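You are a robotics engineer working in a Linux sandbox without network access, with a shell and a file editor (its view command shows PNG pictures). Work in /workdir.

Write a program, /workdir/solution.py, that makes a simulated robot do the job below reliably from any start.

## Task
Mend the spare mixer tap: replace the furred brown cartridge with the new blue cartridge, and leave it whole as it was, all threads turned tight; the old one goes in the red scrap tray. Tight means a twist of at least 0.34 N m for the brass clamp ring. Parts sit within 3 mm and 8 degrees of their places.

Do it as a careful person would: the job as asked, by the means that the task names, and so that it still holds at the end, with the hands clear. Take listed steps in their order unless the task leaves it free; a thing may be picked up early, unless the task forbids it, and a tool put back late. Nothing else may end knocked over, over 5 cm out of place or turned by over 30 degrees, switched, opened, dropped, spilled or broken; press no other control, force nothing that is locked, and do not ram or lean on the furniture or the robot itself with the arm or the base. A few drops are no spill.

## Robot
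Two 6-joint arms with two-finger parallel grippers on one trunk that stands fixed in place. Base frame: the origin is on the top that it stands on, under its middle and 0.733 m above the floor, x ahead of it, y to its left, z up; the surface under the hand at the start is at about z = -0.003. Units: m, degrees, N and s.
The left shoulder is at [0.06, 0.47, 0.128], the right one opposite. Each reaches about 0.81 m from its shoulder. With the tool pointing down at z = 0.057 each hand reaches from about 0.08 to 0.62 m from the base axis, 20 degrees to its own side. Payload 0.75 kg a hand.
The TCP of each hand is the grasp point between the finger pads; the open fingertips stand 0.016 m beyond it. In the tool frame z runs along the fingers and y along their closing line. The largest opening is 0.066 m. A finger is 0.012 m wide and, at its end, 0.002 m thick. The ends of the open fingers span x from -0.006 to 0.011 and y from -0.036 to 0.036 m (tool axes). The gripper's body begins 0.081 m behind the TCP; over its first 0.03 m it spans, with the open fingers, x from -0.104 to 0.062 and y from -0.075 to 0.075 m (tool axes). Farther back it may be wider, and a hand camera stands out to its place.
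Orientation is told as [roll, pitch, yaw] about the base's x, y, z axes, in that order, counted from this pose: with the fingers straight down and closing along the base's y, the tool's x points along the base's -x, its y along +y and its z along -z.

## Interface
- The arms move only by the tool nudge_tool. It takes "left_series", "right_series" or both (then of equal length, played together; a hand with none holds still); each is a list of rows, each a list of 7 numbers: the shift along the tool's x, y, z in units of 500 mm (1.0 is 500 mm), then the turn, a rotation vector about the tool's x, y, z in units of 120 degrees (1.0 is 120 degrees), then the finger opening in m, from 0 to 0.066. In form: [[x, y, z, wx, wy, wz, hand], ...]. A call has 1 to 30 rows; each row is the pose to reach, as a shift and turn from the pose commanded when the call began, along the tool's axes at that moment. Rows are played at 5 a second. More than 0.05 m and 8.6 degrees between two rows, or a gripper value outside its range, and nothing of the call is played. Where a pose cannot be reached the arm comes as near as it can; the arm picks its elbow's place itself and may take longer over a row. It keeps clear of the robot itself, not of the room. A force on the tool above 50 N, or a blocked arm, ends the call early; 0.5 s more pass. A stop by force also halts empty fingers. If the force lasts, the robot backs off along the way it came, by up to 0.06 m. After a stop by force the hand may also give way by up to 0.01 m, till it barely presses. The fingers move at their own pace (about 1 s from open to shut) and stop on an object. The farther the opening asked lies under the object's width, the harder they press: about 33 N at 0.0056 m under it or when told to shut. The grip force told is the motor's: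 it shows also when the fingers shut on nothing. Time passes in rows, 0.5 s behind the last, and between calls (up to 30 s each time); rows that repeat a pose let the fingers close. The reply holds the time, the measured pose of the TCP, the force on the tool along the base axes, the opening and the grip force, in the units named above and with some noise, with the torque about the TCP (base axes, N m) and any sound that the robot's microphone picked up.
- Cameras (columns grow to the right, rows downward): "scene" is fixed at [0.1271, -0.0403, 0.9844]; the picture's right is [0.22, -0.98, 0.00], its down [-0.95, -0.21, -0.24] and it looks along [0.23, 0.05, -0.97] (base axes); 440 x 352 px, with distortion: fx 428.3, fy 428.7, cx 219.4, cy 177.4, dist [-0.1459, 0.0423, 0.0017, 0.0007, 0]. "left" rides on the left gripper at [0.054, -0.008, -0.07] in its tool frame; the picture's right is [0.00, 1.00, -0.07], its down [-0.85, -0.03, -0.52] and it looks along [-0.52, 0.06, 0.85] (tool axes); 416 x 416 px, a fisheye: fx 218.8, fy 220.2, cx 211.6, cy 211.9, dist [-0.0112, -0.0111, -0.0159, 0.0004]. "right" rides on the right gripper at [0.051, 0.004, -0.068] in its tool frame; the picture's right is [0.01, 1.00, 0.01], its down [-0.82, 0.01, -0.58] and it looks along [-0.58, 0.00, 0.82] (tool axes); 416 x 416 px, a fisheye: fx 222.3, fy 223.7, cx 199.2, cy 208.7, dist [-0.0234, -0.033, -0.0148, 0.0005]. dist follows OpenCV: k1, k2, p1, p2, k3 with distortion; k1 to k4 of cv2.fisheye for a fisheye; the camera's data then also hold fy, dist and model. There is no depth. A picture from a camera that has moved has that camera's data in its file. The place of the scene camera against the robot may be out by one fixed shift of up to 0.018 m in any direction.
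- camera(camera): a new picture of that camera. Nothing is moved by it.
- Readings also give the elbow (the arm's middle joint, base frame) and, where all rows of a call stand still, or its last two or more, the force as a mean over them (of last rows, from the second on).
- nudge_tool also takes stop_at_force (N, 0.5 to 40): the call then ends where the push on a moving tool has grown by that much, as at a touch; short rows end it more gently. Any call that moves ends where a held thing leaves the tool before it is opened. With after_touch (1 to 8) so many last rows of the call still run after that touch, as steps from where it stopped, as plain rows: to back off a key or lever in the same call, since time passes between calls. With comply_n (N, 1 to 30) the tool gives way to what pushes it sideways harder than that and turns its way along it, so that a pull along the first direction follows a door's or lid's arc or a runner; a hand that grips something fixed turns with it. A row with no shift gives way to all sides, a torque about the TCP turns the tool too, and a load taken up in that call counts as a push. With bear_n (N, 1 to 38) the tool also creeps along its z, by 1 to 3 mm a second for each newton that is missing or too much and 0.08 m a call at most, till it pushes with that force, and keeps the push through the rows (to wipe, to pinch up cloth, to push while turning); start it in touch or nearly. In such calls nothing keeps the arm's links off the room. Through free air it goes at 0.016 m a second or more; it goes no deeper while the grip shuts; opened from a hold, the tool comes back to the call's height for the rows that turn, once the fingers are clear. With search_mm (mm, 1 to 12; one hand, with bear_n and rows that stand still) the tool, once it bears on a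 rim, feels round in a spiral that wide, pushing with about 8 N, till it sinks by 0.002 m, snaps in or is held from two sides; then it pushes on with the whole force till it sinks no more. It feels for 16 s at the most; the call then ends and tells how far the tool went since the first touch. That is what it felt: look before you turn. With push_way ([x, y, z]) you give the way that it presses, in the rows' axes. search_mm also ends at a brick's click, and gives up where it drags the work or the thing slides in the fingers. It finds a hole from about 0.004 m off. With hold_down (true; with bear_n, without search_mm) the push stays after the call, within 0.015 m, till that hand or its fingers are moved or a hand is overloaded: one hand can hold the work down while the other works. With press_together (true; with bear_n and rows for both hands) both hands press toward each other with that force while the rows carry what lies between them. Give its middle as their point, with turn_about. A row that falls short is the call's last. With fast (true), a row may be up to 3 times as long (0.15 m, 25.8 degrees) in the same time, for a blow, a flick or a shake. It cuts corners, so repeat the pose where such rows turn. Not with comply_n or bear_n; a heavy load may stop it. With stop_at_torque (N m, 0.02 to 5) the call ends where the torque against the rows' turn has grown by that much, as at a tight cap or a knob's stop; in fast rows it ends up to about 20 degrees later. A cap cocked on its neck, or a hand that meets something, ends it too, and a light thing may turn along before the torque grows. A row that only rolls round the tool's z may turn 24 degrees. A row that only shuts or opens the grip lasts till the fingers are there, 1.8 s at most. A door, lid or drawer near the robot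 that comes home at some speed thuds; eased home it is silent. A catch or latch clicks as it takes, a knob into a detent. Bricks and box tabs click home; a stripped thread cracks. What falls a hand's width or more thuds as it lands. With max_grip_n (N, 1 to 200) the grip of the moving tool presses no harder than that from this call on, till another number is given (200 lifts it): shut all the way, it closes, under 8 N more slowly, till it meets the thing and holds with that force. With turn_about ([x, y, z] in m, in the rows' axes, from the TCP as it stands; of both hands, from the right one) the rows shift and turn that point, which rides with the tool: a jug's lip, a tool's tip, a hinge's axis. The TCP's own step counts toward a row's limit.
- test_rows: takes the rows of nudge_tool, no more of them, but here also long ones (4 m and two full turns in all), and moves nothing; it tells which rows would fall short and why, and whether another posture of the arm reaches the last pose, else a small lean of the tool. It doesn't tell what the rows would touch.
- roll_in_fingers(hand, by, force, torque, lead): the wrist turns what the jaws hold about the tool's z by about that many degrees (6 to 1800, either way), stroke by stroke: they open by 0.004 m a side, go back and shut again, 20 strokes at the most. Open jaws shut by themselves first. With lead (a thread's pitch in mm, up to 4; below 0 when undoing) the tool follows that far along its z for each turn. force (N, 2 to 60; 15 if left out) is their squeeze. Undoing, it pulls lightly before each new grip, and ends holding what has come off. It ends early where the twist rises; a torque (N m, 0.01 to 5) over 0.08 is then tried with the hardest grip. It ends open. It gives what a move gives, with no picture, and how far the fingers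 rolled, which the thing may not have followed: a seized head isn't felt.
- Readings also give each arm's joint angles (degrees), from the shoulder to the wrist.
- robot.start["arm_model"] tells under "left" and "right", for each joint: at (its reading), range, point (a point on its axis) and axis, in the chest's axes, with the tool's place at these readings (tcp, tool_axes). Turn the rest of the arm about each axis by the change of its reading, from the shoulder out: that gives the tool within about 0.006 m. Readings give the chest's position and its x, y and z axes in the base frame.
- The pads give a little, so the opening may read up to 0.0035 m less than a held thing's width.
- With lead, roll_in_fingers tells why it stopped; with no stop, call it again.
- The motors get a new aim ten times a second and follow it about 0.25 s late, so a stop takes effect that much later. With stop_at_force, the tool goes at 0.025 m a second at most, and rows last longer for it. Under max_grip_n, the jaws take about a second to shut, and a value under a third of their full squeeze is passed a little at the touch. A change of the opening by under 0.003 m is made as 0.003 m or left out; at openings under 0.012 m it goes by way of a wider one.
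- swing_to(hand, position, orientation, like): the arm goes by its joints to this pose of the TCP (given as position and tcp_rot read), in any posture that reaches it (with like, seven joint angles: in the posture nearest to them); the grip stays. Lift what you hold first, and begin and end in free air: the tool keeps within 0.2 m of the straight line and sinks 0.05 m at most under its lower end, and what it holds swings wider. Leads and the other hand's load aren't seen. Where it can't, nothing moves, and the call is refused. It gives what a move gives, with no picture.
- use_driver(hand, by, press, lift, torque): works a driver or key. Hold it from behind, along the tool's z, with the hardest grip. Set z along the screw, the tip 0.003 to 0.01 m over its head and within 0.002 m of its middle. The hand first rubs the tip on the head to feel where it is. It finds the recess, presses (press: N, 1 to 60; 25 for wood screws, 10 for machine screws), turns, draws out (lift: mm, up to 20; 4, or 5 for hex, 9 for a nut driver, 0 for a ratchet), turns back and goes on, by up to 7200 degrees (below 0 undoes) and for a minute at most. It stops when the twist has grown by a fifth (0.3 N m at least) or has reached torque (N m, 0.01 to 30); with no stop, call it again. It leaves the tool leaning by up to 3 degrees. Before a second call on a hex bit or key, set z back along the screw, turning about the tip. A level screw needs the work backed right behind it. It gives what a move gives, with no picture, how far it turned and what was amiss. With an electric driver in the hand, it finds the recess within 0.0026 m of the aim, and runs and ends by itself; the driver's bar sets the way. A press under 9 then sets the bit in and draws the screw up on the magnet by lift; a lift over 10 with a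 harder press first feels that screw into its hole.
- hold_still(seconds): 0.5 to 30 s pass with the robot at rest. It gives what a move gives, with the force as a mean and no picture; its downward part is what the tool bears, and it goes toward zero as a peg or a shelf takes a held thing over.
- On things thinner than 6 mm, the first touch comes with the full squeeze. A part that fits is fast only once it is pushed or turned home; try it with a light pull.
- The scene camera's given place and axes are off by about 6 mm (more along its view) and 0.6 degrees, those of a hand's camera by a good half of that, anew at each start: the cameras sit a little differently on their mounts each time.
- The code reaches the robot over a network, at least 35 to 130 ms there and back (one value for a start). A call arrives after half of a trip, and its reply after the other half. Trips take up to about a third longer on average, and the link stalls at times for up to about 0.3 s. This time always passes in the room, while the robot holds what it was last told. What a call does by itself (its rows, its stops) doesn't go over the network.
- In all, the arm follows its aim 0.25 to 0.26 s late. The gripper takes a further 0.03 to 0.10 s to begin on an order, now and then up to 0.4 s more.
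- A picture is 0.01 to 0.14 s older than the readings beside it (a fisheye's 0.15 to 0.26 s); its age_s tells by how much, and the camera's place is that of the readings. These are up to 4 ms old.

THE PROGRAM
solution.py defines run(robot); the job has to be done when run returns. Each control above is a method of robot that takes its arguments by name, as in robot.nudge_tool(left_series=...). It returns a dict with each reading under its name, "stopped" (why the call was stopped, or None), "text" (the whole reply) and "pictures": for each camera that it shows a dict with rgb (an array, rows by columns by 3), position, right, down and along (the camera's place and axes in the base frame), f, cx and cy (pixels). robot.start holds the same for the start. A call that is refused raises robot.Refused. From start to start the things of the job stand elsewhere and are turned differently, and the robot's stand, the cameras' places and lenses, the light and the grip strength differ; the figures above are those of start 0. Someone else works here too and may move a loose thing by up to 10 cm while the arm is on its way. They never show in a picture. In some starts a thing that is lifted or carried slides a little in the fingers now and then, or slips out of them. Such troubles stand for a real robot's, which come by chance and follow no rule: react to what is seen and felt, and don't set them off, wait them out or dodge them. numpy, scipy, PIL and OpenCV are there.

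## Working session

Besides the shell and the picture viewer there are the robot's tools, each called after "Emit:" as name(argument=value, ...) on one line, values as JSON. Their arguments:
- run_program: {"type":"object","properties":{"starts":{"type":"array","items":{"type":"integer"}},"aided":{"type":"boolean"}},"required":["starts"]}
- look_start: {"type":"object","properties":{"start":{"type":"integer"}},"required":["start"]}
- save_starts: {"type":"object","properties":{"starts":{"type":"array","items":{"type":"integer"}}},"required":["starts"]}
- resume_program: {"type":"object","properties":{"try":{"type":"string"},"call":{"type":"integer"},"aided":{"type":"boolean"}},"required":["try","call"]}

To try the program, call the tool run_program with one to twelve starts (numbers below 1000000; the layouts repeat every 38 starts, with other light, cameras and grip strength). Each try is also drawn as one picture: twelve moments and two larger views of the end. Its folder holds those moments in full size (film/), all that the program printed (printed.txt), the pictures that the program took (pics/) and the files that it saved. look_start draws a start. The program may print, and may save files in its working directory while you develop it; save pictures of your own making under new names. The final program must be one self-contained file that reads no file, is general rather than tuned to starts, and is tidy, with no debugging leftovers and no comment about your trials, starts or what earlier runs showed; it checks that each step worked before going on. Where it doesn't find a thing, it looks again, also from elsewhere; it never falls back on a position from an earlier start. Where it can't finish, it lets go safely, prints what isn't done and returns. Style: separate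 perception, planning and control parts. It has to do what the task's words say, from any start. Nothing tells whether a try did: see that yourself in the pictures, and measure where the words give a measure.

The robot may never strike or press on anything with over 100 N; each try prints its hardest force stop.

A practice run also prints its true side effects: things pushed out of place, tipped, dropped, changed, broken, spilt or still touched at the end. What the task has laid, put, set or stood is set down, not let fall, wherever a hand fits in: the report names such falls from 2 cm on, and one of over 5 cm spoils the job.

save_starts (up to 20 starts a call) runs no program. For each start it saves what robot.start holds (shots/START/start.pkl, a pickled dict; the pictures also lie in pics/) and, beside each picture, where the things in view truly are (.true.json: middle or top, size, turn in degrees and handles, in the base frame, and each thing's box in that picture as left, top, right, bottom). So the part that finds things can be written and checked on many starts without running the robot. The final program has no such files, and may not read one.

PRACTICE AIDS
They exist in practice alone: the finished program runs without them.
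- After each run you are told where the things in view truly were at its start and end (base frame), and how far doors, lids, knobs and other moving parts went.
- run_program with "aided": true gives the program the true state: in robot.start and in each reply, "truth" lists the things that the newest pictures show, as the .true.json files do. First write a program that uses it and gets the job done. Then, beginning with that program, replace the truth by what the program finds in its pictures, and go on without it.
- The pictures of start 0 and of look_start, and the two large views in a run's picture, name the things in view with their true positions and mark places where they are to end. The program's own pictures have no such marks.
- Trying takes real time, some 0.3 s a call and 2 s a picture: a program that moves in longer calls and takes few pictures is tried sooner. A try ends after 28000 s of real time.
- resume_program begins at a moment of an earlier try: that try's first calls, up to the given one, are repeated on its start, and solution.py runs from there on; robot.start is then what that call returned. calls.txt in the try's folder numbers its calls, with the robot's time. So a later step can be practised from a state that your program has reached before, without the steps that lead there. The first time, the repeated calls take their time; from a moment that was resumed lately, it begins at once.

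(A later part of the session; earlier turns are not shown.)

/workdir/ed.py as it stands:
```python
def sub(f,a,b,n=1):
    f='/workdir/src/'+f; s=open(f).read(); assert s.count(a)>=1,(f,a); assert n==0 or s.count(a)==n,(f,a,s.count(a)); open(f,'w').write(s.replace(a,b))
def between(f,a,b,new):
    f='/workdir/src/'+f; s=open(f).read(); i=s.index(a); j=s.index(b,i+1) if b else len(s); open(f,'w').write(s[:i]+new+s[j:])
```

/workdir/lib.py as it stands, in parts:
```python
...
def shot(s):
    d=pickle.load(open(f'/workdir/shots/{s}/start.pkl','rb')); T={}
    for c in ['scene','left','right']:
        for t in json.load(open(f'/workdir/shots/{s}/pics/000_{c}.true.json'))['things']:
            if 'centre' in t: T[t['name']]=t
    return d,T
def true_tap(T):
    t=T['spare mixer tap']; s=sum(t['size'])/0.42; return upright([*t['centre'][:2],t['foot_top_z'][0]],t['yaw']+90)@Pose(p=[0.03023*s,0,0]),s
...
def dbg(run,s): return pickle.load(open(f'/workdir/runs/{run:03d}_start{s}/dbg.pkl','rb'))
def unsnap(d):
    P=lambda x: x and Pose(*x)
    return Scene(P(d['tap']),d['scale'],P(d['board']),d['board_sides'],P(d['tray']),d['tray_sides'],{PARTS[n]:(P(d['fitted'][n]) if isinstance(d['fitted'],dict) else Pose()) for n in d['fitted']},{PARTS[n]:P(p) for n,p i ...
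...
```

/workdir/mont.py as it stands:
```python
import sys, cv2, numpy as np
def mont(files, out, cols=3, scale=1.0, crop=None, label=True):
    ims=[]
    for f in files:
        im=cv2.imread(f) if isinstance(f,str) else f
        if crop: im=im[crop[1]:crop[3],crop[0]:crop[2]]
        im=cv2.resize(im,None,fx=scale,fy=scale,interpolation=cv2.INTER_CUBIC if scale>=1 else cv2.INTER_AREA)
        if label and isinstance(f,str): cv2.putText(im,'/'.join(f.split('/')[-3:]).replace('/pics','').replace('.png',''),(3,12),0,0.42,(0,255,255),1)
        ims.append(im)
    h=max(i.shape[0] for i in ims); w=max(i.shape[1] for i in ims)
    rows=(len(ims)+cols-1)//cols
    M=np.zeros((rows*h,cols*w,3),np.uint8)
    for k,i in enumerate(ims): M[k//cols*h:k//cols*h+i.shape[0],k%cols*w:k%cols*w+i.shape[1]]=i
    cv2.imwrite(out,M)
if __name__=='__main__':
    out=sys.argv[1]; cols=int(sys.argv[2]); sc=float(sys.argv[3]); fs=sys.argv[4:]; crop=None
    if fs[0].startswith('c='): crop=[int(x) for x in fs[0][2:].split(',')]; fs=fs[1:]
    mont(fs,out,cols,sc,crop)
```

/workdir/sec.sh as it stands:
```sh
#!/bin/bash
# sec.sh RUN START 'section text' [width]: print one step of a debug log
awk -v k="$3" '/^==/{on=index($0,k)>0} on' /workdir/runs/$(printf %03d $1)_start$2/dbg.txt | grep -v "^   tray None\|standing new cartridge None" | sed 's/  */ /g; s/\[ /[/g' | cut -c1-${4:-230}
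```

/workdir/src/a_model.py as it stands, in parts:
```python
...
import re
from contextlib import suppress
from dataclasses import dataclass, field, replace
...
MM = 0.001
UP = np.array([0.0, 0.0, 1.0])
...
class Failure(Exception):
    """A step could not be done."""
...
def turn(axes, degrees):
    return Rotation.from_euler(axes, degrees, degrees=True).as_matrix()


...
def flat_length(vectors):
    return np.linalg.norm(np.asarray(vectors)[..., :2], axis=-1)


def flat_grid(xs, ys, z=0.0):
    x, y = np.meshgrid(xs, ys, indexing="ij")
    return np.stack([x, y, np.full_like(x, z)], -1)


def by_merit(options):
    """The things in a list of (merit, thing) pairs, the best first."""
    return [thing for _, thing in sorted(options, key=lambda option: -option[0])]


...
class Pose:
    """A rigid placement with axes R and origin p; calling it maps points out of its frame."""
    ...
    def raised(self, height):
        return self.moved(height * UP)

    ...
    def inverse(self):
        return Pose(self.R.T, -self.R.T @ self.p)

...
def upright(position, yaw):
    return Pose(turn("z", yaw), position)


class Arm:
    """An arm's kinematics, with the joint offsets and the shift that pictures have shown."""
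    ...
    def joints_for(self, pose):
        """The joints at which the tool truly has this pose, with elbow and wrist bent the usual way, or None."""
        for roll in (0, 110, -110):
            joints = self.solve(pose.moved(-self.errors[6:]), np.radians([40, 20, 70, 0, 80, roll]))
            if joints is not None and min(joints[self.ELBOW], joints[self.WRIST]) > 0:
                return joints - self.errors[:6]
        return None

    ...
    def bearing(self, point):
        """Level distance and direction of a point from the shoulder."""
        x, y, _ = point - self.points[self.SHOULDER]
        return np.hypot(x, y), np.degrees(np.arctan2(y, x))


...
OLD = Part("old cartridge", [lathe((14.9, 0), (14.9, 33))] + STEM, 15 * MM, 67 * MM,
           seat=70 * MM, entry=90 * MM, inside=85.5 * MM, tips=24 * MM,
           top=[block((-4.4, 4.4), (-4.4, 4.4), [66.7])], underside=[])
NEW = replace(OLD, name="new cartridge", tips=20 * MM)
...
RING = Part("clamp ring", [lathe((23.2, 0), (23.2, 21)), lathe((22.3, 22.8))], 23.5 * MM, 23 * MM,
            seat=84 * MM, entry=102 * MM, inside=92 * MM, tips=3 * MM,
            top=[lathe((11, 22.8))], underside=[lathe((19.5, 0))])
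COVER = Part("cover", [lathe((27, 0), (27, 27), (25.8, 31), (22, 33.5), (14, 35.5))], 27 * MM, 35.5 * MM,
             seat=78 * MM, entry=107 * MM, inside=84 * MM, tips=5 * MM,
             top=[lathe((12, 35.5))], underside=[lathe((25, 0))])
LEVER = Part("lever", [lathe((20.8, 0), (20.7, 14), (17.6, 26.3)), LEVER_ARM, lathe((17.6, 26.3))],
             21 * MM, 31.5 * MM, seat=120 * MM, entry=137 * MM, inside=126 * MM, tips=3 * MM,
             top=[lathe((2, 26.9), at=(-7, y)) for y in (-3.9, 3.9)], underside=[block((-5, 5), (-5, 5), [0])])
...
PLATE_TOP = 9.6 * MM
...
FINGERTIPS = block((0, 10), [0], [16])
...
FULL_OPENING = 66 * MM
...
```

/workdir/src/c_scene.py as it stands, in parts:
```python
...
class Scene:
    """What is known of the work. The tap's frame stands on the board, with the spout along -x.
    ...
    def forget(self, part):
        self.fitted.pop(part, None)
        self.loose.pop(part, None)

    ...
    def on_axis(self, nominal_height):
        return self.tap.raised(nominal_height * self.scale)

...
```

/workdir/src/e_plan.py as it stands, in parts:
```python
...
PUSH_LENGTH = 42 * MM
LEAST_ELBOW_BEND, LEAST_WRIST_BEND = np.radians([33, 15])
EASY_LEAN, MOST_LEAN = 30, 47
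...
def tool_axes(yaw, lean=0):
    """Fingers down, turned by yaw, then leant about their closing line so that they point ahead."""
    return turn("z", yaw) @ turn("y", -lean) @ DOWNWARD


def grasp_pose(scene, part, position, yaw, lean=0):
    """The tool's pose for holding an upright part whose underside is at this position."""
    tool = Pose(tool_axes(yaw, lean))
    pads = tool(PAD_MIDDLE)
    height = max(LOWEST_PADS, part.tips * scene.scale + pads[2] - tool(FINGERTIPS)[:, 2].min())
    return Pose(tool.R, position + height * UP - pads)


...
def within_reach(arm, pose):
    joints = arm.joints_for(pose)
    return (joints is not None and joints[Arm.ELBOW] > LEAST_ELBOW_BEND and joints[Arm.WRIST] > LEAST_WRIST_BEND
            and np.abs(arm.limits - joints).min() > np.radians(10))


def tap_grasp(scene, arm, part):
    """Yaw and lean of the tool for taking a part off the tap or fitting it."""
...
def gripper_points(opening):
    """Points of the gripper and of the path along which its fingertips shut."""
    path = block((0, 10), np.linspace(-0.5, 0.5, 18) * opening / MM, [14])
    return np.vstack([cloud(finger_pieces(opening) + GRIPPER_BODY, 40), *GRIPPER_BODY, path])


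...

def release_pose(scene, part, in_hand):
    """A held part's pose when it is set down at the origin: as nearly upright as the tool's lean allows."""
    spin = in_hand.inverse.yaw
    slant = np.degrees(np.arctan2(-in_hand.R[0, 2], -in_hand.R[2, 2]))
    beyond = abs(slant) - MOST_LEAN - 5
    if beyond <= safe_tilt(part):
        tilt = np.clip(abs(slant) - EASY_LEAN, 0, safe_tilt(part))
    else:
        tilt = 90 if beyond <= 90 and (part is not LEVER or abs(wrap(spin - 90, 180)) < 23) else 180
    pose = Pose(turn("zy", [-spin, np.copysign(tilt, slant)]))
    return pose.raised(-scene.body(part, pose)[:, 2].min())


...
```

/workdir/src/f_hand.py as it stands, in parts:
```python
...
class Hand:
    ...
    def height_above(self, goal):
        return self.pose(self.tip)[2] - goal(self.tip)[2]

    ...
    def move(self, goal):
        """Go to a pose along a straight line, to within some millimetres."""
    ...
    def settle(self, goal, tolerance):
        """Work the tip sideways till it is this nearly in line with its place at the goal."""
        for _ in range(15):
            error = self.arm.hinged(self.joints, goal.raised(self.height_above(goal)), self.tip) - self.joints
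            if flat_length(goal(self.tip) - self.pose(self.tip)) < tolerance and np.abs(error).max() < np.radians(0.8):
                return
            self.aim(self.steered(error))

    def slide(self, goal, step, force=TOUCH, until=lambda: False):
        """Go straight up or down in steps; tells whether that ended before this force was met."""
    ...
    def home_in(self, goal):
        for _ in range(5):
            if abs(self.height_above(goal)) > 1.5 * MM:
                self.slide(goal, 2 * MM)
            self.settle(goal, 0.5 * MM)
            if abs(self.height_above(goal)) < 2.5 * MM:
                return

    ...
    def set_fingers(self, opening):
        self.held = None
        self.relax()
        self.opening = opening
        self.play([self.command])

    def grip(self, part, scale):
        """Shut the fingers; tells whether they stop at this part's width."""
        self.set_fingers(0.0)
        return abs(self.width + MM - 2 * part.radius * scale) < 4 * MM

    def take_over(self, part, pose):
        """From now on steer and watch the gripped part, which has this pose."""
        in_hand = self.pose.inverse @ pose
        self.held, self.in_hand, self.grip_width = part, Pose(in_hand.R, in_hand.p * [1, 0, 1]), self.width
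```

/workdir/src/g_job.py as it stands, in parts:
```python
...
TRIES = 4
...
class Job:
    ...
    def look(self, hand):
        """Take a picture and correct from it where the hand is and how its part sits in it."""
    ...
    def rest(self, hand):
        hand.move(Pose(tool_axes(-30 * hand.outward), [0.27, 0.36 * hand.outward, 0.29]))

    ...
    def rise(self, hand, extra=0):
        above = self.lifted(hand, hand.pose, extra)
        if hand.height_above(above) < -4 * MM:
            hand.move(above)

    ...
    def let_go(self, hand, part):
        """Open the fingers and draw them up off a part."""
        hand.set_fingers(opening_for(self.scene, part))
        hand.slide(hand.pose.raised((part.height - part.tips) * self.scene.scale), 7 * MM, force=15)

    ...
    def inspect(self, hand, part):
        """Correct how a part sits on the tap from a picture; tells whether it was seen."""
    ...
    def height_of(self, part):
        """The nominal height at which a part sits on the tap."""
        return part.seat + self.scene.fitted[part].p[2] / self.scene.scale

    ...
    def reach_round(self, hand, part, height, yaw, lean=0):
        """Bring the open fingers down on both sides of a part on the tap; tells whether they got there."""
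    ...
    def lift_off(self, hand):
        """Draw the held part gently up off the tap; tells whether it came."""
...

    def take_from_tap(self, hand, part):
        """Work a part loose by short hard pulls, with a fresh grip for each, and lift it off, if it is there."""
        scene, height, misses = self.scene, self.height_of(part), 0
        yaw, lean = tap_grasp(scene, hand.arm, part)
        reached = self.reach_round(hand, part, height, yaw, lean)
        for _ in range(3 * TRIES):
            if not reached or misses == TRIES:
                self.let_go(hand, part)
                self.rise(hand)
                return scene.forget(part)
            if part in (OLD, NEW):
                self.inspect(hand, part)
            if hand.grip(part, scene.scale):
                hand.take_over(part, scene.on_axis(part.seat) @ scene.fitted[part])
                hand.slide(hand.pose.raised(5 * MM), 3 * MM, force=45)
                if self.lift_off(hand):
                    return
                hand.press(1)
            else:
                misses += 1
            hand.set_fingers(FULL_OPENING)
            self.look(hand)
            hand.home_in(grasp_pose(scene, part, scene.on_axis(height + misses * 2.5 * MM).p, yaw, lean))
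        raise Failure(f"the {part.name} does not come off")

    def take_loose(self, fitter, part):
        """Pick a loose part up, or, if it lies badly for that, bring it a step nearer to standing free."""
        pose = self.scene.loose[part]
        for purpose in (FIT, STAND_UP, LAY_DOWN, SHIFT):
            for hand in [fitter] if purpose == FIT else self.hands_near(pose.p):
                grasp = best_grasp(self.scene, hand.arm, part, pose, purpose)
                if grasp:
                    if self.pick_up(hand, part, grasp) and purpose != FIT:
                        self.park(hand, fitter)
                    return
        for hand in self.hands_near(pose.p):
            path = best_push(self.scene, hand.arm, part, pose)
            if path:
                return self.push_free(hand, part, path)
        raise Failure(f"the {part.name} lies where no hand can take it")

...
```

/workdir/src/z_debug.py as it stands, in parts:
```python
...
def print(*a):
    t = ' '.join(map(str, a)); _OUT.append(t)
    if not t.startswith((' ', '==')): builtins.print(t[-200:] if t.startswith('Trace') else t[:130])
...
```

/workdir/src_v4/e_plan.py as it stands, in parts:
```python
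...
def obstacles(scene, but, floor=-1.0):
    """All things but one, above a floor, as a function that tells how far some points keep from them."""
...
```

```bash
cd /workdir; cp -r src src_v6; cat ed.py rs.py; cat lib.py | head -60; cat t30.py | head -30
```

```text
def sub(f,a,b,n=1):
    f='/workdir/src/'+f; s=open(f).read(); assert s.count(a)>=1,(f,a); assert n==0 or s.count(a)==n,(f,a,s.count(a)); open(f,'w').write(s.replace(a,b))
def between(f,a,b,new):
    f='/workdir/src/'+f; s=open(f).read(); i=s.index(a); j=s.index(b,i+1) if b else len(s); open(f,'w').write(s[:i]+new+s[j:])
# rs.py RUN START 'step': append the saved state of that step to solution.py
import sys,pickle,base64,glob
f=glob.glob(f'/workdir/runs/{int(sys.argv[1]):03d}_*start{sys.argv[2]}/dbg.pkl')[0]
S=pickle.load(open(f,'rb'))['states']; n=[k for k in S if sys.argv[3] in k][0]
open('/workdir/solution.py','a').write(f"_RESUME = {base64.b64encode(pickle.dumps((n,S[n])))!r}\n"); print(f.split('/')[3],n,'call',S[n][0])
import glob,pickle,json,sys,time
for _f in sorted(glob.glob('/workdir/src/[a-y]_*.py')): exec(compile(open(_f).read(),_f,'exec'))
sys.path.insert(0,'/workdir')
from mont import mont
np.set_printoptions(precision=2,suppress=True,linewidth=200)
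def shot(s):
    d=pickle.load(open(f'/workdir/shots/{s}/start.pkl','rb')); T={}
    for c in ['scene','left','right']:
        for t in json.load(open(f'/workdir/shots/{s}/pics/000_{c}.true.json'))['things']:
            if 'centre' in t: T[t['name']]=t
    return d,T
def true_tap(T):
    t=T['spare mixer tap']; s=sum(t['size'])/0.42; return upright([*t['centre'][:2],t['foot_top_z'][0]],t['yaw']+90)@Pose(p=[0.03023*s,0,0]),s
def canvas(v,K=2): return cv2.resize(v.rgb[...,::-1].astype(np.uint8),None,fx=K,fy=K,interpolation=cv2.INTER_CUBIC)
def dots(im,uv,K=2,col=(0,0,255),r=1):
    for p in np.reshape(uv,(-1,2)): cv2.circle(im,tuple(np.round((np.clip(p,-99,999)+0.5)*K-0.5).astype(int)),r,col,-1)
    return im
def label(im,t): cv2.putText(im,str(t),(3,14),0,0.5,(0,255,255),1); return im
_logs={}
def logged(run,i):
    if run not in _logs: _logs[run]=pickle.load(open(f'/workdir/runs/{run:03d}_start0/log.pkl','rb'))
    e=_logs[run][i]; v=View(e['pic']); tool=Pose(*e['tool']); v.pose=tool@Pose(*e['cam']); return v,tool,e
def overlay(v,part,sc,pose,size=400,txt='',pad=12):
    uv=v.project(np.vstack([pose(p*sc) for p in part.pieces])); c=(uv.min(0)+uv.max(0))/2; h=(uv.max(0)-uv.min(0)).max()/2+pad; K=size/2/h
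    im=cv2.warpAffine(v.rgb[...,::-1].astype(np.uint8),np.array([[K,0,size/2-K*c[0]],[0,K,size/2-K*c[1]]]),(size,size),flags=cv2.INTER_CUBIC)
    for p in v.project(outline(v,part,sc,pose)[0]): cv2.circle(im,tuple(np.round((p-c)*K+size/2).astype(int)),1,(255,0,255),-1)
    return label(im,txt)
PARTS={p.name:p for p in (OLD,NEW,SUNK,COLLAR,RING,COVER,LEVER)}
def dbg(run,s): return pickle.load(open(f'/workdir/runs/{run:03d}_start{s}/dbg.pkl','rb'))
def unsnap(d):
    P=lambda x: x and Pose(*x)
    return Scene(P(d['tap']),d['scale'],P(d['board']),d['board_sides'],P(d['tray']),d['tray_sides'],{PARTS[n]:(P(d['fitted'][n]) if isinstance(d['fitted'],dict) else Pose()) for n in d['fitted']},{PARTS[n]:P(p) for n,p in d['loose'].items()})
def eview(e,after=False):
    v=View(e['pic']); tool=Pose(*e['tool']); v.pose=tool@Pose(*e['mount']); v.hidden|=v.cover([tool(p) for p in finger_pieces(e['width']+2*MM)],0)
    if after and 'after' in e: v.pose=Pose(*e['after'])
    return v
from lib import *
from multiprocessing import Pool
C=pickle.load(open('v/c45.pkl','rb')); PP=pickle.load(open('v/p45.pkl','rb'))
st=shot(0)[0]; arms=[Arm(st,s) for s in ('left','right')]
def crop(e,p,txt,h=55,S=200):
    v=eview(e,True); c=v.project(p); K=S/2/h
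    return label(cv2.warpAffine(v.rgb[...,::-1].astype(np.uint8),np.array([[K,0,S/2-K*c[0]],[0,K,S/2-K*c[1]]]),(S,S),flags=cv2.INTER_CUBIC),txt)
def f(i):
    s,name,es,t,place,sc=C[i]; part=PARTS[name]; sc=unsnap(sc)
    if PP[i] is None: return None
    P=sc.at_rest(part,Pose(*PP[i])); sc.loose[part]=P
    fit=arms[0] if part is NEW else arms[1] if part is OLD else min(arms,key=lambda a:a.bearing(sc.tap.p)[0])
    if part is OLD and sc.in_tray(part): return 0
    for purpose in range(4):
        for a in [fit] if purpose==0 else arms:
            if best_grasp(sc,a,part,P,purpose): return purpose
    return 9
if __name__=='__main__':
    with Pool(2) as p: R=p.map(f,range(len(C)),1)
    print({k:R.count(k) for k in set(R)})
    ims=[crop(C[i][2][k],C[i][4],f'{i} {C[i][1][:5]} t{C[i][3]["tilt"]} {R[i]}') for i in range(len(C)) if R[i] in (3,9) or i in (33,61) for k in (0,1)]
    mont(ims,'v/a.png',8)
```

```bash
cd /workdir; cat > e1.py <<'E'
from ed import *
sub('e_plan.py','''def release_pose(scene, part, in_hand):''','''def steadying_pose(scene, arm, other_tool):
    """The tool's pose for holding the tap down by its plate with shut fingers, clear of the other tool, or None."""
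    top = PLATE_TOP * scene.scale
    room, other = scene.obstacles(None, scene.level + top + 3 * MM), cKDTree(other_tool(gripper_points(FULL_OPENING)))
    swept = np.vstack([gripper_points(0) - back * UP for back in (0, 40 * MM, 80 * MM)])
    spots = scene.tap(flat_grid(np.linspace(-70, 20, 4) * MM, np.array([-62, -52, 52, 62]) * MM, top)).reshape(-1, 3)
    options = []
    for spot, veer, roll in itertools.product(spots, range(-40, 41, 20), (-90, 0, 90)):
        axes = tool_axes(arm.bearing(spot)[1] + veer, MOST_LEAN - 3) @ turn("z", roll)
        tool = Pose(axes, spot - axes @ FINGERTIPS.mean(0))
        clear = min(room(tool(swept), 18 * MM), other.query(tool(swept))[0].min() - 12 * MM)
        if clear > 8 * MM:
            options.append((clear - 0.3 * flat_length(spot - scene.tap.p) - 0.02 * MM * abs(veer), tool))
    return next((tool for tool in by_merit(options)
                 if within_reach(arm, tool) and within_reach(arm, tool @ DRAWN_BACK)), None)


def release_pose(scene, part, in_hand):''')
sub('e_plan.py','''LEAST_ELBOW_BEND, LEAST''','''DRAWN_BACK = Pose(p=-0.14 * UP)
LEAST_ELBOW_BEND, LEAST''')
E
python e1.py; cat > t33.py <<'E'
from lib import *
from multiprocessing import Pool
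def f(s):
    d,T=shot(s); tap,sc=true_tap(T); S=Scene(tap,sc,tap,np.array([.12,.28,.17,.28])); arms=[Arm(d,x) for x in ('left','right')]
    t=next(t for n,t in T.items() if 'new blue' in n); S.loose[NEW]=upright([*t['centre'][:2],tap.p[2]],0)
    t=next(t for n,t in T.items() if 'tray' in n); S.tray=upright([*t['centre'][:2],tap.p[2]],t['yaw']); S.tray_sides=np.array([.055,.05,.055,.05])
    w=int(np.argmin([a.bearing(tap.p)[0] for a in arms])); out=f'{s}:'
    for part,k in ((LEVER,w),(COVER,w),(OLD,1)):
        if part is OLD: S.fitted.pop(RING)
        o=grasp_pose(S,part,S.on_axis(part.seat).p,*tap_grasp(S,arms[k],part)); t0=time.process_time()
        P=steadying_pose(S,arms[1-k],o); dt=time.process_time()-t0
        if P is None: out+=' NONE'
        else:
            p=tap.inverse(P(FINGERTIPS.mean(0)))/MM; g=cKDTree(o(gripper_points(FULL_OPENING))).query(P(gripper_points(0)))[0].min()/MM
            out+=f' ({p[0]:.0f},{p[1]:.0f}) g{g:.0f} j{np.degrees(arms[1-k].joints_for(P))[5]:.0f}'
        S.fitted.pop(part)
    return out+f' {dt:.1f}s'
if __name__=='__main__':
    with Pool(2) as p: print(*p.map(f,range(38)),sep='\n')
E
OMP_NUM_THREADS=1 python t33.py
```

```text
0: (-40,-52) g43 j-1 (-40,-62) g29 j2 (-70,52) g41 j26 0.5s
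1: (-10,62) g30 j8 (-40,52) g24 j12 (-40,52) g32 j12 0.5s
2: (-10,-62) g30 j2 (-40,-62) g32 j12 (-70,52) g41 j37 0.5s
3: (-10,62) g30 j-6 (-40,62) g29 j12 (-40,52) g32 j10 0.5s
4: (-10,52) g29 j-14 (-40,62) g28 j-19 (-40,52) g31 j-18 0.4s
5: (-10,-62) g32 j3 (-40,-52) g28 j11 (20,52) g33 j-25 0.5s
6: (-10,-62) g32 j18 (-40,-52) g29 j20 (-40,52) g34 j21 0.6s
7: (-40,-52) g42 j10 (-40,-62) g30 j12 (20,62) g28 j-15 0.5s
8: (-10,52) g27 j-12 (-40,62) g32 j16 (-40,52) g35 j14 0.4s
9: (-10,-52) g28 j15 (-40,-62) g29 j20 (-40,52) g34 j29 0.4s
10: (20,52) g29 j-8 (-40,62) g30 j15 (-40,52) g30 j9 0.4s
11: (-10,-52) g27 j161 (-40,-62) g30 j1 (-10,52) g33 j-26 0.5s
12: (-40,-52) g47 j-21 (-40,-52) g29 j-21 (-70,52) g29 j45 0.5s
13: (-10,-62) g32 j13 (-40,-52) g30 j17 (-40,52) g35 j18 0.4s
14: (-10,62) g34 j0 (-40,62) g30 j10 (-40,52) g34 j8 0.5s
15: (-10,52) g35 j-18 (-40,62) g27 j0 (-40,52) g30 j-2 0.4s
16: (-40,-52) g37 j19 (-40,-62) g27 j21 (-40,62) g31 j22 0.5s
17: (-40,-52) g40 j15 (-40,-62) g28 j18 (-40,62) g32 j25 0.4s
18: (-40,52) g49 j16 (-70,52) g42 j23 (-40,62) g31 j18 0.4s
19: (20,62) g27 j-5 (-70,62) g36 j19 (-70,62) g42 j19 0.4s
20: (-40,-52) g43 j11 (-40,-62) g29 j13 (-40,52) g29 j23 0.5s
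21: (-40,52) g40 j-1 (-40,62) g30 j9 (-40,52) g33 j8 0.4s
22: (-10,-52) g35 j29 (-40,-62) g33 j157 (-10,52) g35 j-30 0.5s
23: (-40,-52) g33 j10 (-70,-52) g33 j11 (-40,62) g30 j20 0.5s
24: (-10,-52) g35 j0 (-40,-62) g32 j8 (-40,62) g31 j17 0.4s
25: (-10,-62) g31 j-2 (-70,-52) g35 j4 (20,52) g46 j-25 0.5s
26: (-10,-52) g32 j-12 (-40,-62) g31 j15 (-40,52) g30 j21 0.4s
27: (-10,-62) g31 j12 (-70,-52) g34 j11 (-40,52) g28 j24 0.4s
28: (-10,62) g30 j-6 (-70,52) g41 j1 (-40,62) g31 j-1 0.4s
29: (-40,-52) g40 j-0 (-40,-62) g27 j10 (-10,52) g30 j-16 0.4s
30: (-10,52) g33 j-157 (-40,62) g30 j-15 (-40,52) g33 j163 0.4s
31: (-10,-62) g29 j-2 (-70,-52) g34 j-3 (-10,52) g35 j-20 0.5s
32: (-10,-52) g26 j-17 (-40,-62) g28 j22 (-40,52) g28 j23 0.5s
33: (-40,-52) g36 j19 (-70,-52) g35 j20 (-40,52) g32 j24 0.4s
34: (20,52) g26 j-12 (-70,52) g50 j25 (-40,62) g31 j21 0.4s
35: (-10,-62) g33 j10 (-40,-52) g29 j15 (-10,62) g34 j-31 0.5s
36: (-40,-52) g37 j-2 (-40,-62) g27 j9 (-40,52) g33 j-30 0.4s
37: (-10,-62) g31 j3 (-40,-62) g30 j12 (20,52) g33 j-20 0.6s
```

```bash
cd /workdir; cat > e1.py <<'E'
from ed import *
sub('e_plan.py','''    for spot, veer, roll in itertools.product(spots, range(-40, 41, 20), (-90, 0, 90)):
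        axes = tool_axes(arm.bearing(spot)[1] + veer, MOST_LEAN - 3) @ turn("z", roll)
''','''    for spot, veer in itertools.product(spots, range(-40, 41, 10)):
        axes = tool_axes(arm.bearing(spot)[1] + veer, MOST_LEAN - 3)
''')
between('g_job.py','    def take_from_tap(','    def take_loose(','''    @contextmanager
    def tap_held_down(self, puller):
        """Have the other hand bear on the tap's plate for a while, if there is room for it."""
        helper = self.left if puller is self.right else self.right
        pose = steadying_pose(self.scene, helper.arm, puller.pose)
        if pose is None:
            yield
            return
        helper.set_fingers(0.0)
        try:
            helper.move(pose @ DRAWN_BACK)
            helper.move(pose.raised(15 * MM))
            helper.settle(pose, 2 * MM)
            helper.slide(pose.raised(-20 * MM), 2 * MM, force=25)
            yield
        finally:
            helper.slide(pose.raised(12 * MM), 4 * MM, force=15)
            helper.move(pose @ DRAWN_BACK)
            self.rest(helper)
            helper.set_fingers(FULL_OPENING)

    def take_from_tap(self, hand, part):
        """Work a part loose by short hard pulls, with a fresh grip for each, and lift it off, if it is there."""
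        scene, height, misses, steadied = self.scene, self.height_of(part), 0, False
        yaw, lean = tap_grasp(scene, hand.arm, part)
        reached = self.reach_round(hand, part, height, yaw, lean)
        with ExitStack() as aids:
            for _ in range(3 * TRIES):
                if not reached or misses == TRIES:
                    self.let_go(hand, part)
                    self.rise(hand)
                    return scene.forget(part)
                if part in (OLD, NEW):
                    self.inspect(hand, part)
                stuck = False
                if hand.grip(part, scene.scale):
                    hand.take_over(part, scene.on_axis(part.seat) @ scene.fitted[part])
                    start = hand.pose
                    hand.slide(start.raised(5 * MM), 3 * MM, force=45)
                    if self.lift_off(hand):
                        return
                    hand.slide(start.raised(-5 * MM), 2 * MM, force=1)
                    stuck = hand.height_above(start) < 2 * MM
                else:
                    misses += 1
                hand.set_fingers(FULL_OPENING)
                self.look(hand)
                hand.home_in(grasp_pose(scene, part, scene.on_axis(height + misses * 2.5 * MM).p, yaw, lean))
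                if stuck and not steadied:
                    aids.enter_context(self.tap_held_down(hand))
                    steadied = True
        raise Failure(f"the {part.name} does not come off")

''')
sub('a_model.py','from contextlib import suppress','from contextlib import ExitStack, contextmanager, suppress')
E
python e1.py; ./mk.sh d 'put the old'; python rs.py 47 128 'put the old'
```

```text
047_start128 put the old cartridge in the tray call 438
```

Emit:
resume_program(try="047_start128", call=438, aided=true)

```text
start 128: the program ran to its end; ended at 882 s after 361 calls; force stops 0; side effects: none; picture: runs/048_start128/film.png
truly, at the start (base frame, m): new blue cartridge middle [0.423, 0.055, 0.033], turned -28.0 degrees; chrome cover middle [0.328, -0.078, 0.097], turned -87.0 degrees; tap lever middle [0.296, -0.08, 0.138], turned -87.0 degrees; red scrap tray top [0.363, -0.269, 0.002], turned -96.0 degrees; blue pyjama top middle [0.377, 0.495, 0.026], its own corners (two of the hem, then the upper outer ends) [[0.38, 0.415, -0.004], [0.374, 0.488, -0.005], [0.477, 0.542, -0.005], [0.299, 0.441, -0.005]], the middle of its top edge [0.402, 0.578, -0.001], 21% lying open; pyjama basket middle [0.387, 0.491, 0.032], turned -1.0 degrees; spare mixer tap middle [0.297, -0.08, 0.045], turned -87.0 degrees; red scrap tray middle [0.363, -0.269, 0.009], turned -96.0 degrees; mixer work board middle [0.295, -0.062, -0.006], turned -91.0 degrees; mixer tap leaflet middle [0.59, -0.038, 0.113], turned -97.0 degrees
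truly, at the end (base frame, m): new blue cartridge middle [0.422, 0.055, 0.033], turned -28.0 degrees; brass clamp ring middle [0.21, 0.052, 0.011], turned -138.0 degrees; chrome cover middle [0.243, -0.3, 0.017], turned 0.0 degrees; tap lever middle [0.218, -0.221, 0.015], turned -90.0 degrees; furred brown cartridge middle [0.362, -0.271, 0.037], turned -60.0 degrees; red scrap tray top [0.363, -0.269, 0.002], turned -96.0 degrees; red scrap tray middle [0.363, -0.269, 0.009], turned -96.0 degrees; spare mixer tap middle [0.313, -0.081, 0.045], turned -92.0 degrees; mixer work board middle [0.294, -0.062, -0.006], turned -91.0 degrees; blue pyjama top middle [0.377, 0.495, 0.026], its own corners (two of the hem, then the upper outer ends) [[0.38, 0.415, -0.004], [0.374, 0.488, -0.005], [0.477, 0.542, -0.005], [0.299, 0.441, -0.005]], the middle of its top edge [0.402, 0.578, -0.001], 21% lying open; mixer tap leaflet middle [0.59, -0.038, 0.113], turned -97.0 degrees; pyjama basket middle [0.387, 0.491, 0.032], turned -1.0 degrees
```

```bash
cd /workdir; ./sec.sh 48 128 'put the old' 190 | sed -n 8,75p
```

```text
 inspect old cartridge True dz0.1 y0.6 0.42 TRUE [-0.9 -0.5 69.8] y-0 t0
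 grip old cartridge True w29.1 ratio 0.947 TRUE [-0.9 -0.5 69.8] y-0 t0
 slide c489 True n8 r0.47 to 75 xs[-0.3 0.2] dev3.8 el-1.1: 70.3/-3.8 70.3/-4.2 70.4/-4.6 72.3/-4.9 76.2/-5.2 F[7.4, 12.6, -18.7]
 slide c493 False n4 r0.47 to 96 xs[-0.3 0.2] dev0.6 el-0.1: 76.1/-2.8 76.1/-3.2 76.1/-3.5 76.2/-3.9 F[-1.2, -0.4, -20.1]
 slide c498 False n5 r0.47 to 65 xs[-0.3 0.2] dev3.5 el-0.2: 71.2/-0.6 71.1/-0.4 71.1/-0.1 70.9/-0.1 70.9/0.1 F[2.6, -1.1, 3.3]
 look#4 c502 r d[-1.2 0. 0.6][-0. -0.1 0. ] tap[1.7 -0.3]-0.7 [101 30]/[107 30] 
 settle n9 [0.2 -0.4]
 look#5 c513 r d[0.6 0.1 -0.2][-0. 0. -0.] tap[0.6 -0.2]-0.1 [100 30]/[108 30] 
 inspect old cartridge True dz1.3 y0.7 0.45 TRUE [0. 0. 70.8] y-0 t1
 grip old cartridge True w29.1 ratio 0.947 TRUE [0. 0. 70.8] y-0 t1
 slide c524 True n9 r0.47 to 76 xs[-0.3 0.2] dev4.7 el-1.5: 72.1/-4.3 72.3/-4.6 73.0/-4.9 75.1/-5.3 78.6/-5.5 F[6.8, 8.7, -22.9]
 slide c529 False n5 r0.48 to 98 xs[-0.3 0.2] dev1.7 el0.2: 77.9/-2.8 77.7/-3.1 77.7/-3.5 77.7/-3.9 77.8/-4.2 F[7.2, 8.5, -14.3]
 slide c534 False n5 r0.47 to 66 xs[-0.3 0.2] dev3.4 el-0.2: 72.5/-0.7 72.5/-0.5 72.4/-0.2 72.3/-0.1 72.3/0.1 F[-3.3, -8.3, -0.6]
 look#6 c538 r d[-0.3 -0.4 0.2][-0. -0. -0.] tap[1.2 -0. ]-0.4 [94 30]/[105 30] 
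 look#7 c542 r d[0.4 -0. -0.1][0. 0. 0.] tap[0.4 -0.1]0.0 [95 30]/[106 30] 
 inspect old cartridge True dz2.7 y1.3 0.44 TRUE [-0.9 0.5 71.8] y1 t1
 grip old cartridge True w29.1 ratio 0.947 TRUE [-0.9 0.5 71.8] y1 t1
 slide c552 True n8 r0.47 to 77 xs[-0.3 0.2] dev3.5 el-1.3: 72.8/-3.9 73.2/-4.3 73.8/-4.6 75.9/-4.9 79.2/-5.1 F[2.0, 1.9, -23.1]
 slide c556 False n4 r0.48 to 99 xs[-0.3 0.2] dev0.4 el-0.0: 78.8/-2.9 78.7/-3.2 78.8/-3.5 78.8/-4.0 F[5.9, 7.3, -14.4]
 slide c560 False n4 r0.47 to 68 xs[-0.3 0.2] dev2.7 el0.1: 73.5/-0.6 73.5/-0.4 73.4/-0.2 73.5/0.1 F[-0.3, -3.8, 1.5]
 look#8 c564 r d[-0.6 -0.4 0.1][0.1 0. -0. ] tap[1.4 0. ]-0.6 [94 30]/[106 30] 
 look#9 c568 r d[0.4 0.2 -0.1][-0. 0. 0.] tap[0.5 -0.1]-0.0 [92 31]/[105 31] 
 inspect old cartridge True dz4.0 y2.5 0.44 TRUE [-0.9 0.5 72.8] y1 t2
 grip old cartridge True w29.1 ratio 0.947 TRUE [-0.9 0.5 72.8] y1 t2
 slide c579 True n9 r0.48 to 79 xs[-0.3 0.2] dev3.0 el-1.2: 74.4/-4.2 74.7/-4.6 75.7/-4.9 76.5/-5.3 80.3/-5.5 F[3.5, 5.5, -24.0]
 slide c584 False n5 r0.48 to 100 xs[-0.3 0.2] dev1.4 el0.1: 79.4/-2.9 79.7/-3.1 79.7/-3.5 79.7/-3.9 79.8/-4.3 F[6.5, 9.3, -14.3]
 slide c588 False n4 r0.48 to 69 xs[-0.3 0.2] dev2.0 el-0.1: 75.2/-0.6 75.2/-0.4 75.3/-0.1 75.1/0.0 F[-4.3, -11.4, -0.7]
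 look#10 c592 r d[-0.2 -0.9 -0.1][0.1 -0. -0. ] tap[0.9 0.3]-0.1 [99 30]/[109 30] 
 slide c593 True n1 r0.48 to 94 xs[-0.3 0.2] dev0.7 el0.0: 93.8/-0.4 F[-9.1, -12.3, -2.9]
 look#11 c597 r d[0.5 -0.1 0. ][-0. 0.1 0. ] tap[0.3 -0.1]0.1 [94 28]/[107 28] 
 inspect old cartridge True dz5.4 y2.0 0.44 TRUE [0. 0.5 74.7] y1 t2
 grip old cartridge True w29.1 ratio 0.947 TRUE [0. 0.5 74.7] y1 t2
 slide c608 True n9 r0.48 to 80 xs[-0.3 0.2] dev3.7 el-1.0: 75.5/-4.2 75.9/-4.6 76.4/-5.0 78.5/-5.3 80.6/-5.4 F[4.5, 6.0, -24.6]
 slide c612 False n4 r0.48 to 100 xs[-0.3 0.2] dev1.6 el-0.2: 80.5/-2.8 80.5/-3.3 80.6/-3.6 80.7/-4.0 F[3.5, 5.0, -15.7]
 slide c616 False n4 r0.48 to 70 xs[-0.3 0.2] dev3.3 el-0.1: 75.8/-0.6 75.9/-0.3 75.9/-0.1 75.9/0.1 F[-3.0, -11.1, -1.0]
 look#12 c620 r d[-1.1 0.1 0.1][-0. 0.1 -0. ] tap[1.4 -0.3]-0.8 [98 26]/[109 28] 
 settle n7 [0. -0.1]
 look#13 c629 r d[0.8 0.2 0.1][-0. -0.2 0.1] tap[0.6 -0.1]0.0 [98 27]/[108 27] 
 inspect old cartridge True dz6.6 y0.9 0.45 TRUE [0.1 0.1 75.7] y1 t3
 grip old cartridge True w29.1 ratio 0.947 TRUE [0.1 0.1 75.7] y1 t3
 slide c640 True n9 r0.48 to 81 xs[-0.3 0.2] dev4.3 el-1.2: 76.7/-4.2 76.7/-4.6 77.4/-4.9 79.9/-5.3 82.9/-5.4 F[2.5, 5.2, -23.8]
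 slide c645 False n5 r0.48 to 102 xs[-0.3 0.2] dev0.4 el-0.0: 82.7/-2.8 82.6/-3.2 82.7/-3.6 82.7/-3.9 82.7/-4.3 F[2.8, 5.5, -17.3]
 slide c649 False n4 r0.48 to 72 xs[-0.3 0.2] dev3.9 el-0.0: 77.4/-0.7 77.3/-0.4 77.4/-0.2 77.4/0.0 F[-0.5, -6.0, 0.5]
 look#14 c653 r d[-0.6 0.5 -0.1][0. 0.1 -0.1] tap[1.3 -0.4]-0.5 [95 25]/[106 26] 
 slide c654 True n1 r0.48 to 94 xs[-0.3 0.2] dev0.9 el-0.1: 93.9/-0.4 F[-6.4, -9.7, -0.3]
 look#15 c658 r d[0.8 0. 0.1][-0. -0.1 0.1] tap[0.6 -0.2]-0.1 [95 26]/[107 26] 
 inspect old cartridge True dz7.4 y0.8 0.46 TRUE [0. 1.6 76.7] y2 t3
 grip old cartridge True w29.1 ratio 0.947 TRUE [0. 1.6 76.7] y2 t3
 slide c668 True n8 r0.48 to 82 xs[-0.3 0.2] dev2.4 el-1.0: 77.7/-3.9 77.7/-4.2 78.1/-4.6 79.2/-5.0 82.8/-5.2 F[2.2, 3.5, -22.3]
 slide c673 False n5 r0.48 to 102 xs[-0.3 0.2] dev1.3 el0.1: 82.1/-2.8 82.1/-3.3 82.1/-3.5 82.2/-3.9 82.2/-4.3 F[1.0, 1.8, -18.8]
 slide c676 False n3 r0.48 to 72 xs[-0.3 0.2] dev1.7 el0.0: 78.8/-0.4 78.8/-0.2 78.7/0.0 F[-0.5, -3.1, 2.7]
 look#16 c680 r d[-0.4 0.4 0.3][-0. -0. -0.1] tap[1. -0.3]0.1 [93 27]/[107 28] 
 slide c682 True n2 r0.48 to 94 xs[-0.3 0.2] dev1.1 el-0.0: 95.0/-0.2 93.0/-0.3 F[-0.1, 0.6, 3.3]
 look#17 c685 r d[0.5 -0.1 -0.4][-0.1 0.1 0.1] tap[0.6 -0. ]0.1 [91 22]/[105 22] 
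 inspect old cartridge True dz9.3 y0.3 0.46 TRUE [-0.9 1. 77.7] y1 t3
 grip old cartridge True w29.1 ratio 0.947 TRUE [-0.9 1. 77.7] y1 t3
 slide c695 True n8 r0.48 to 84 xs[-0.3 0.2] dev3.4 el-1.0: 79.3/-3.9 79.3/-4.3 80.0/-4.7 81.9/-5.0 83.8/-5.2 F[4.7, 6.5, -22.1]
 slide c700 False n5 r0.48 to 103 xs[-0.3 0.2] dev1.1 el-0.2: 83.7/-2.9 83.5/-3.2 83.5/-3.6 84.2/-3.9 84.8/-4.2 F[-3.6, -5.2, -21.2]
 slide c704 False n4 r0.48 to 74 xs[-0.3 0.2] dev3.0 el-0.1: 80.4/-0.6 80.4/-0.3 80.4/-0.0 80.4/0.1 F[-2.0, -4.9, 1.5]
 look#18 c708 r d[-0.8 -0.1 0.3][0. -0. -0.1] tap[1.2 -0.2]-0.0 [89 28]/[104 28] 
 look#19 c712 r d[0.6 0.1 -0.1][-0. -0. 0.] tap[0.6 -0.2]0.1 [95 26]/[106 26] 
 inspect old cartridge True dz11.3 y0.8 0.47 TRUE [-1. 2. 79.6] y1 t4
 grip old cartridge True w29.1 ratio 0.947 TRUE [-1. 2. 79.6] y1 t4
 slide c722 True n8 r0.48 to 86 xs[-0.3 0.2] dev3.4 el-1.3: 81.2/-3.9 81.7/-4.3 81.8/-4.7 83.2/-5.0 86.3/-5.4 F[2.4, 4.7, -22.4]
 slide c727 False n5 r0.48 to 106 xs[-0.3 0.2] dev1.9 el0.1: 85.7/-2.8 85.7/-3.1 85.6/-3.5 86.0/-3.8 86.1/-4.2 F[-2.3, -3.0, -20.3]
 slide c731 False n4 r0.48 to 76 xs[-0.3 0.2] dev3.0 el-0.2: 82.6/-0.5 82.6/-0.3 82.3/-0.1 82.2/0.2 F[-3.4, -8.3, 0.3]
 look#20 c735 r d[-0.4 -0.5 0.2][-0. -0. -0.1] tap[0.9 0. ]0.2 [97 27]/[109 27] 
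 slide c736 True n1 r0.48 to 94 xs[-0.3 0.2] dev1.0 el-0.1: 94.3/-0.3 F[-8.3, -11.0, -1.5]
```

View /workdir/runs/048_start128/film.png

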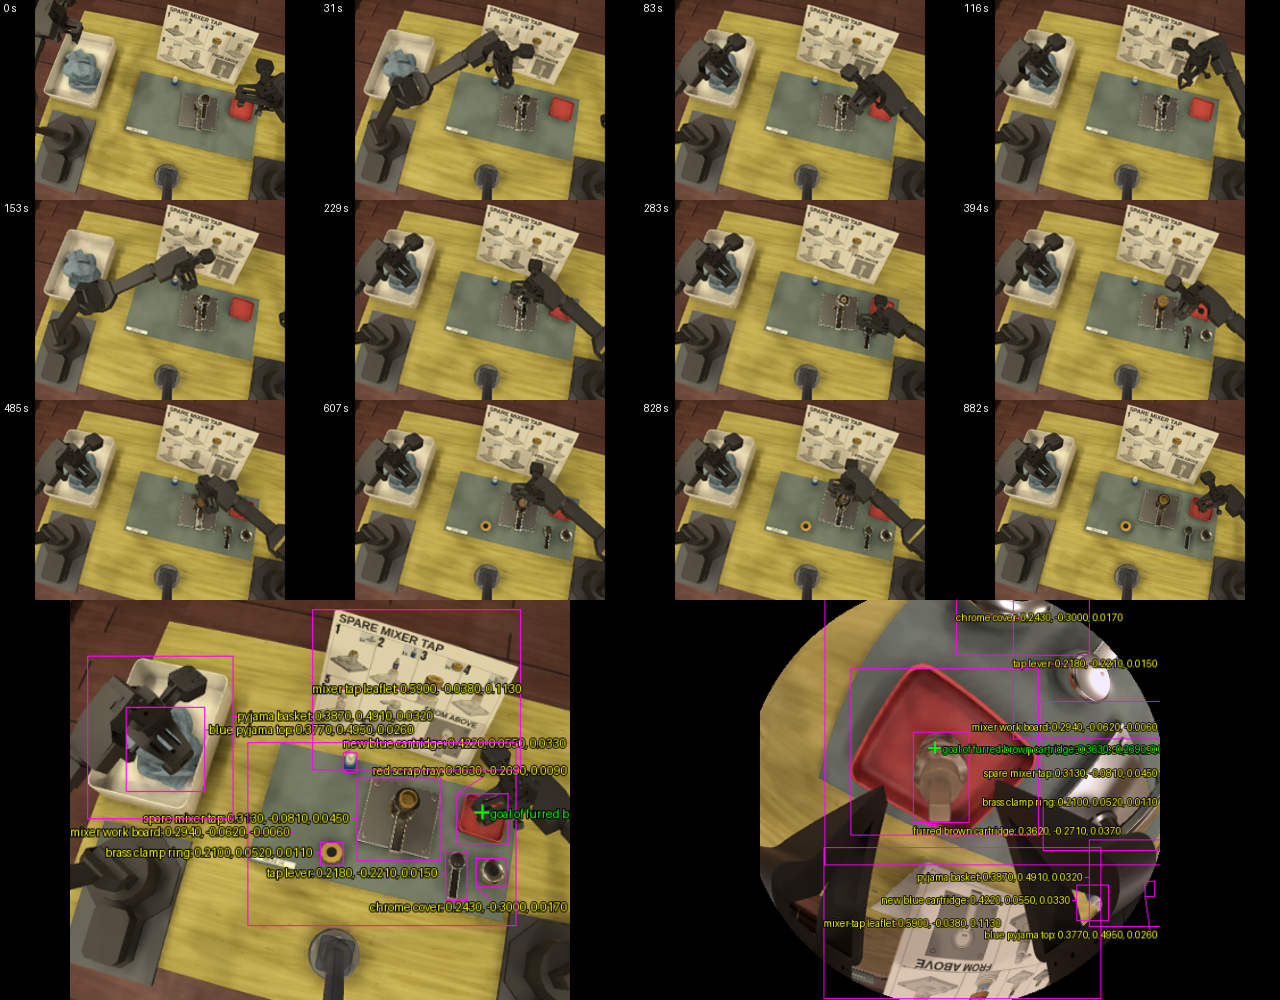

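```bash
cd /workdir; cat > t34.py <<'E'
from lib import *
D=dbg(48,128); e=D['log'][5]; sc=unsnap(e['scene']); d=dbg(47,128)['start']; arm=Arm(d,'left'); o=Pose(*e['tool'])
print(steadying_pose(sc,arm,o), {p.name:sc.tap.inverse(q.p)/MM for p,q in sc.loose.items()}, sc.scale)
scene=sc; top = PLATE_TOP * scene.scale
room, other = scene.obstacles(None, scene.level + top + 3 * MM), cKDTree(o(gripper_points(FULL_OPENING)))
swept = np.vstack([gripper_points(0) - back * UP for back in (0, 40 * MM, 80 * MM)])
for x in (-70,-40,-10,20):
  for y in (52,62):
    spot=scene.tap([x*MM,y*MM,top]); out=[]
    for veer in range(-40,41,10):
        axes = tool_axes(arm.bearing(spot)[1] + veer, MOST_LEAN - 3); tool = Pose(axes, spot - axes @ FINGERTIPS.mean(0))
        out.append(f'{room(tool(swept),1)/MM:.0f}/{other.query(tool(swept))[0].min()/MM:.0f}/{within_reach(arm,tool):d}{within_reach(arm,tool@DRAWN_BACK):d}')
    print(x,y,*out)
E
python t34.py
```

```text
None {'new cartridge': array([ 92.28, 136.07,  -0.04]), 'lever': array([ -79.98, -145.68,   -3.34]), 'cover': array([ -87.03, -222.66,   -0.82]), 'clamp ring': array([-120.5 ,  134.73,    1.62])} 1.0278227638361044
-70 52 21/13/11 18/13/11 7/16/11 1/21/01 2/23/00 1/22/01 1/21/11 1/22/11 10/20/11
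-70 62 19/10/11 18/13/11 12/17/11 1/21/01 1/19/00 2/19/01 1/19/11 1/21/11 6/24/11
-40 52 27/1/11 26/4/11 25/1/11 13/3/01 1/1/00 2/4/01 2/6/11 1/5/11 1/2/11
-40 62 31/1/11 29/1/11 24/3/11 15/3/01 0/3/00 1/3/01 1/5/11 1/5/11 1/8/11
-10 52 6/2/11 11/1/11 11/3/11 12/4/01 12/1/00 12/4/01 11/4/11 11/5/11 4/4/11
-10 62 7/2/11 21/4/11 21/4/11 21/6/01 21/5/00 11/2/01 8/3/11 8/4/11 9/5/11
20 52 7/2/11 1/5/11 14/4/11 17/2/01 18/0/00 20/3/01 16/2/11 8/5/11 1/3/11
20 62 1/3/11 8/1/11 22/5/11 25/6/01 26/6/00 28/4/01 24/3/11 16/5/11 6/5/11
```

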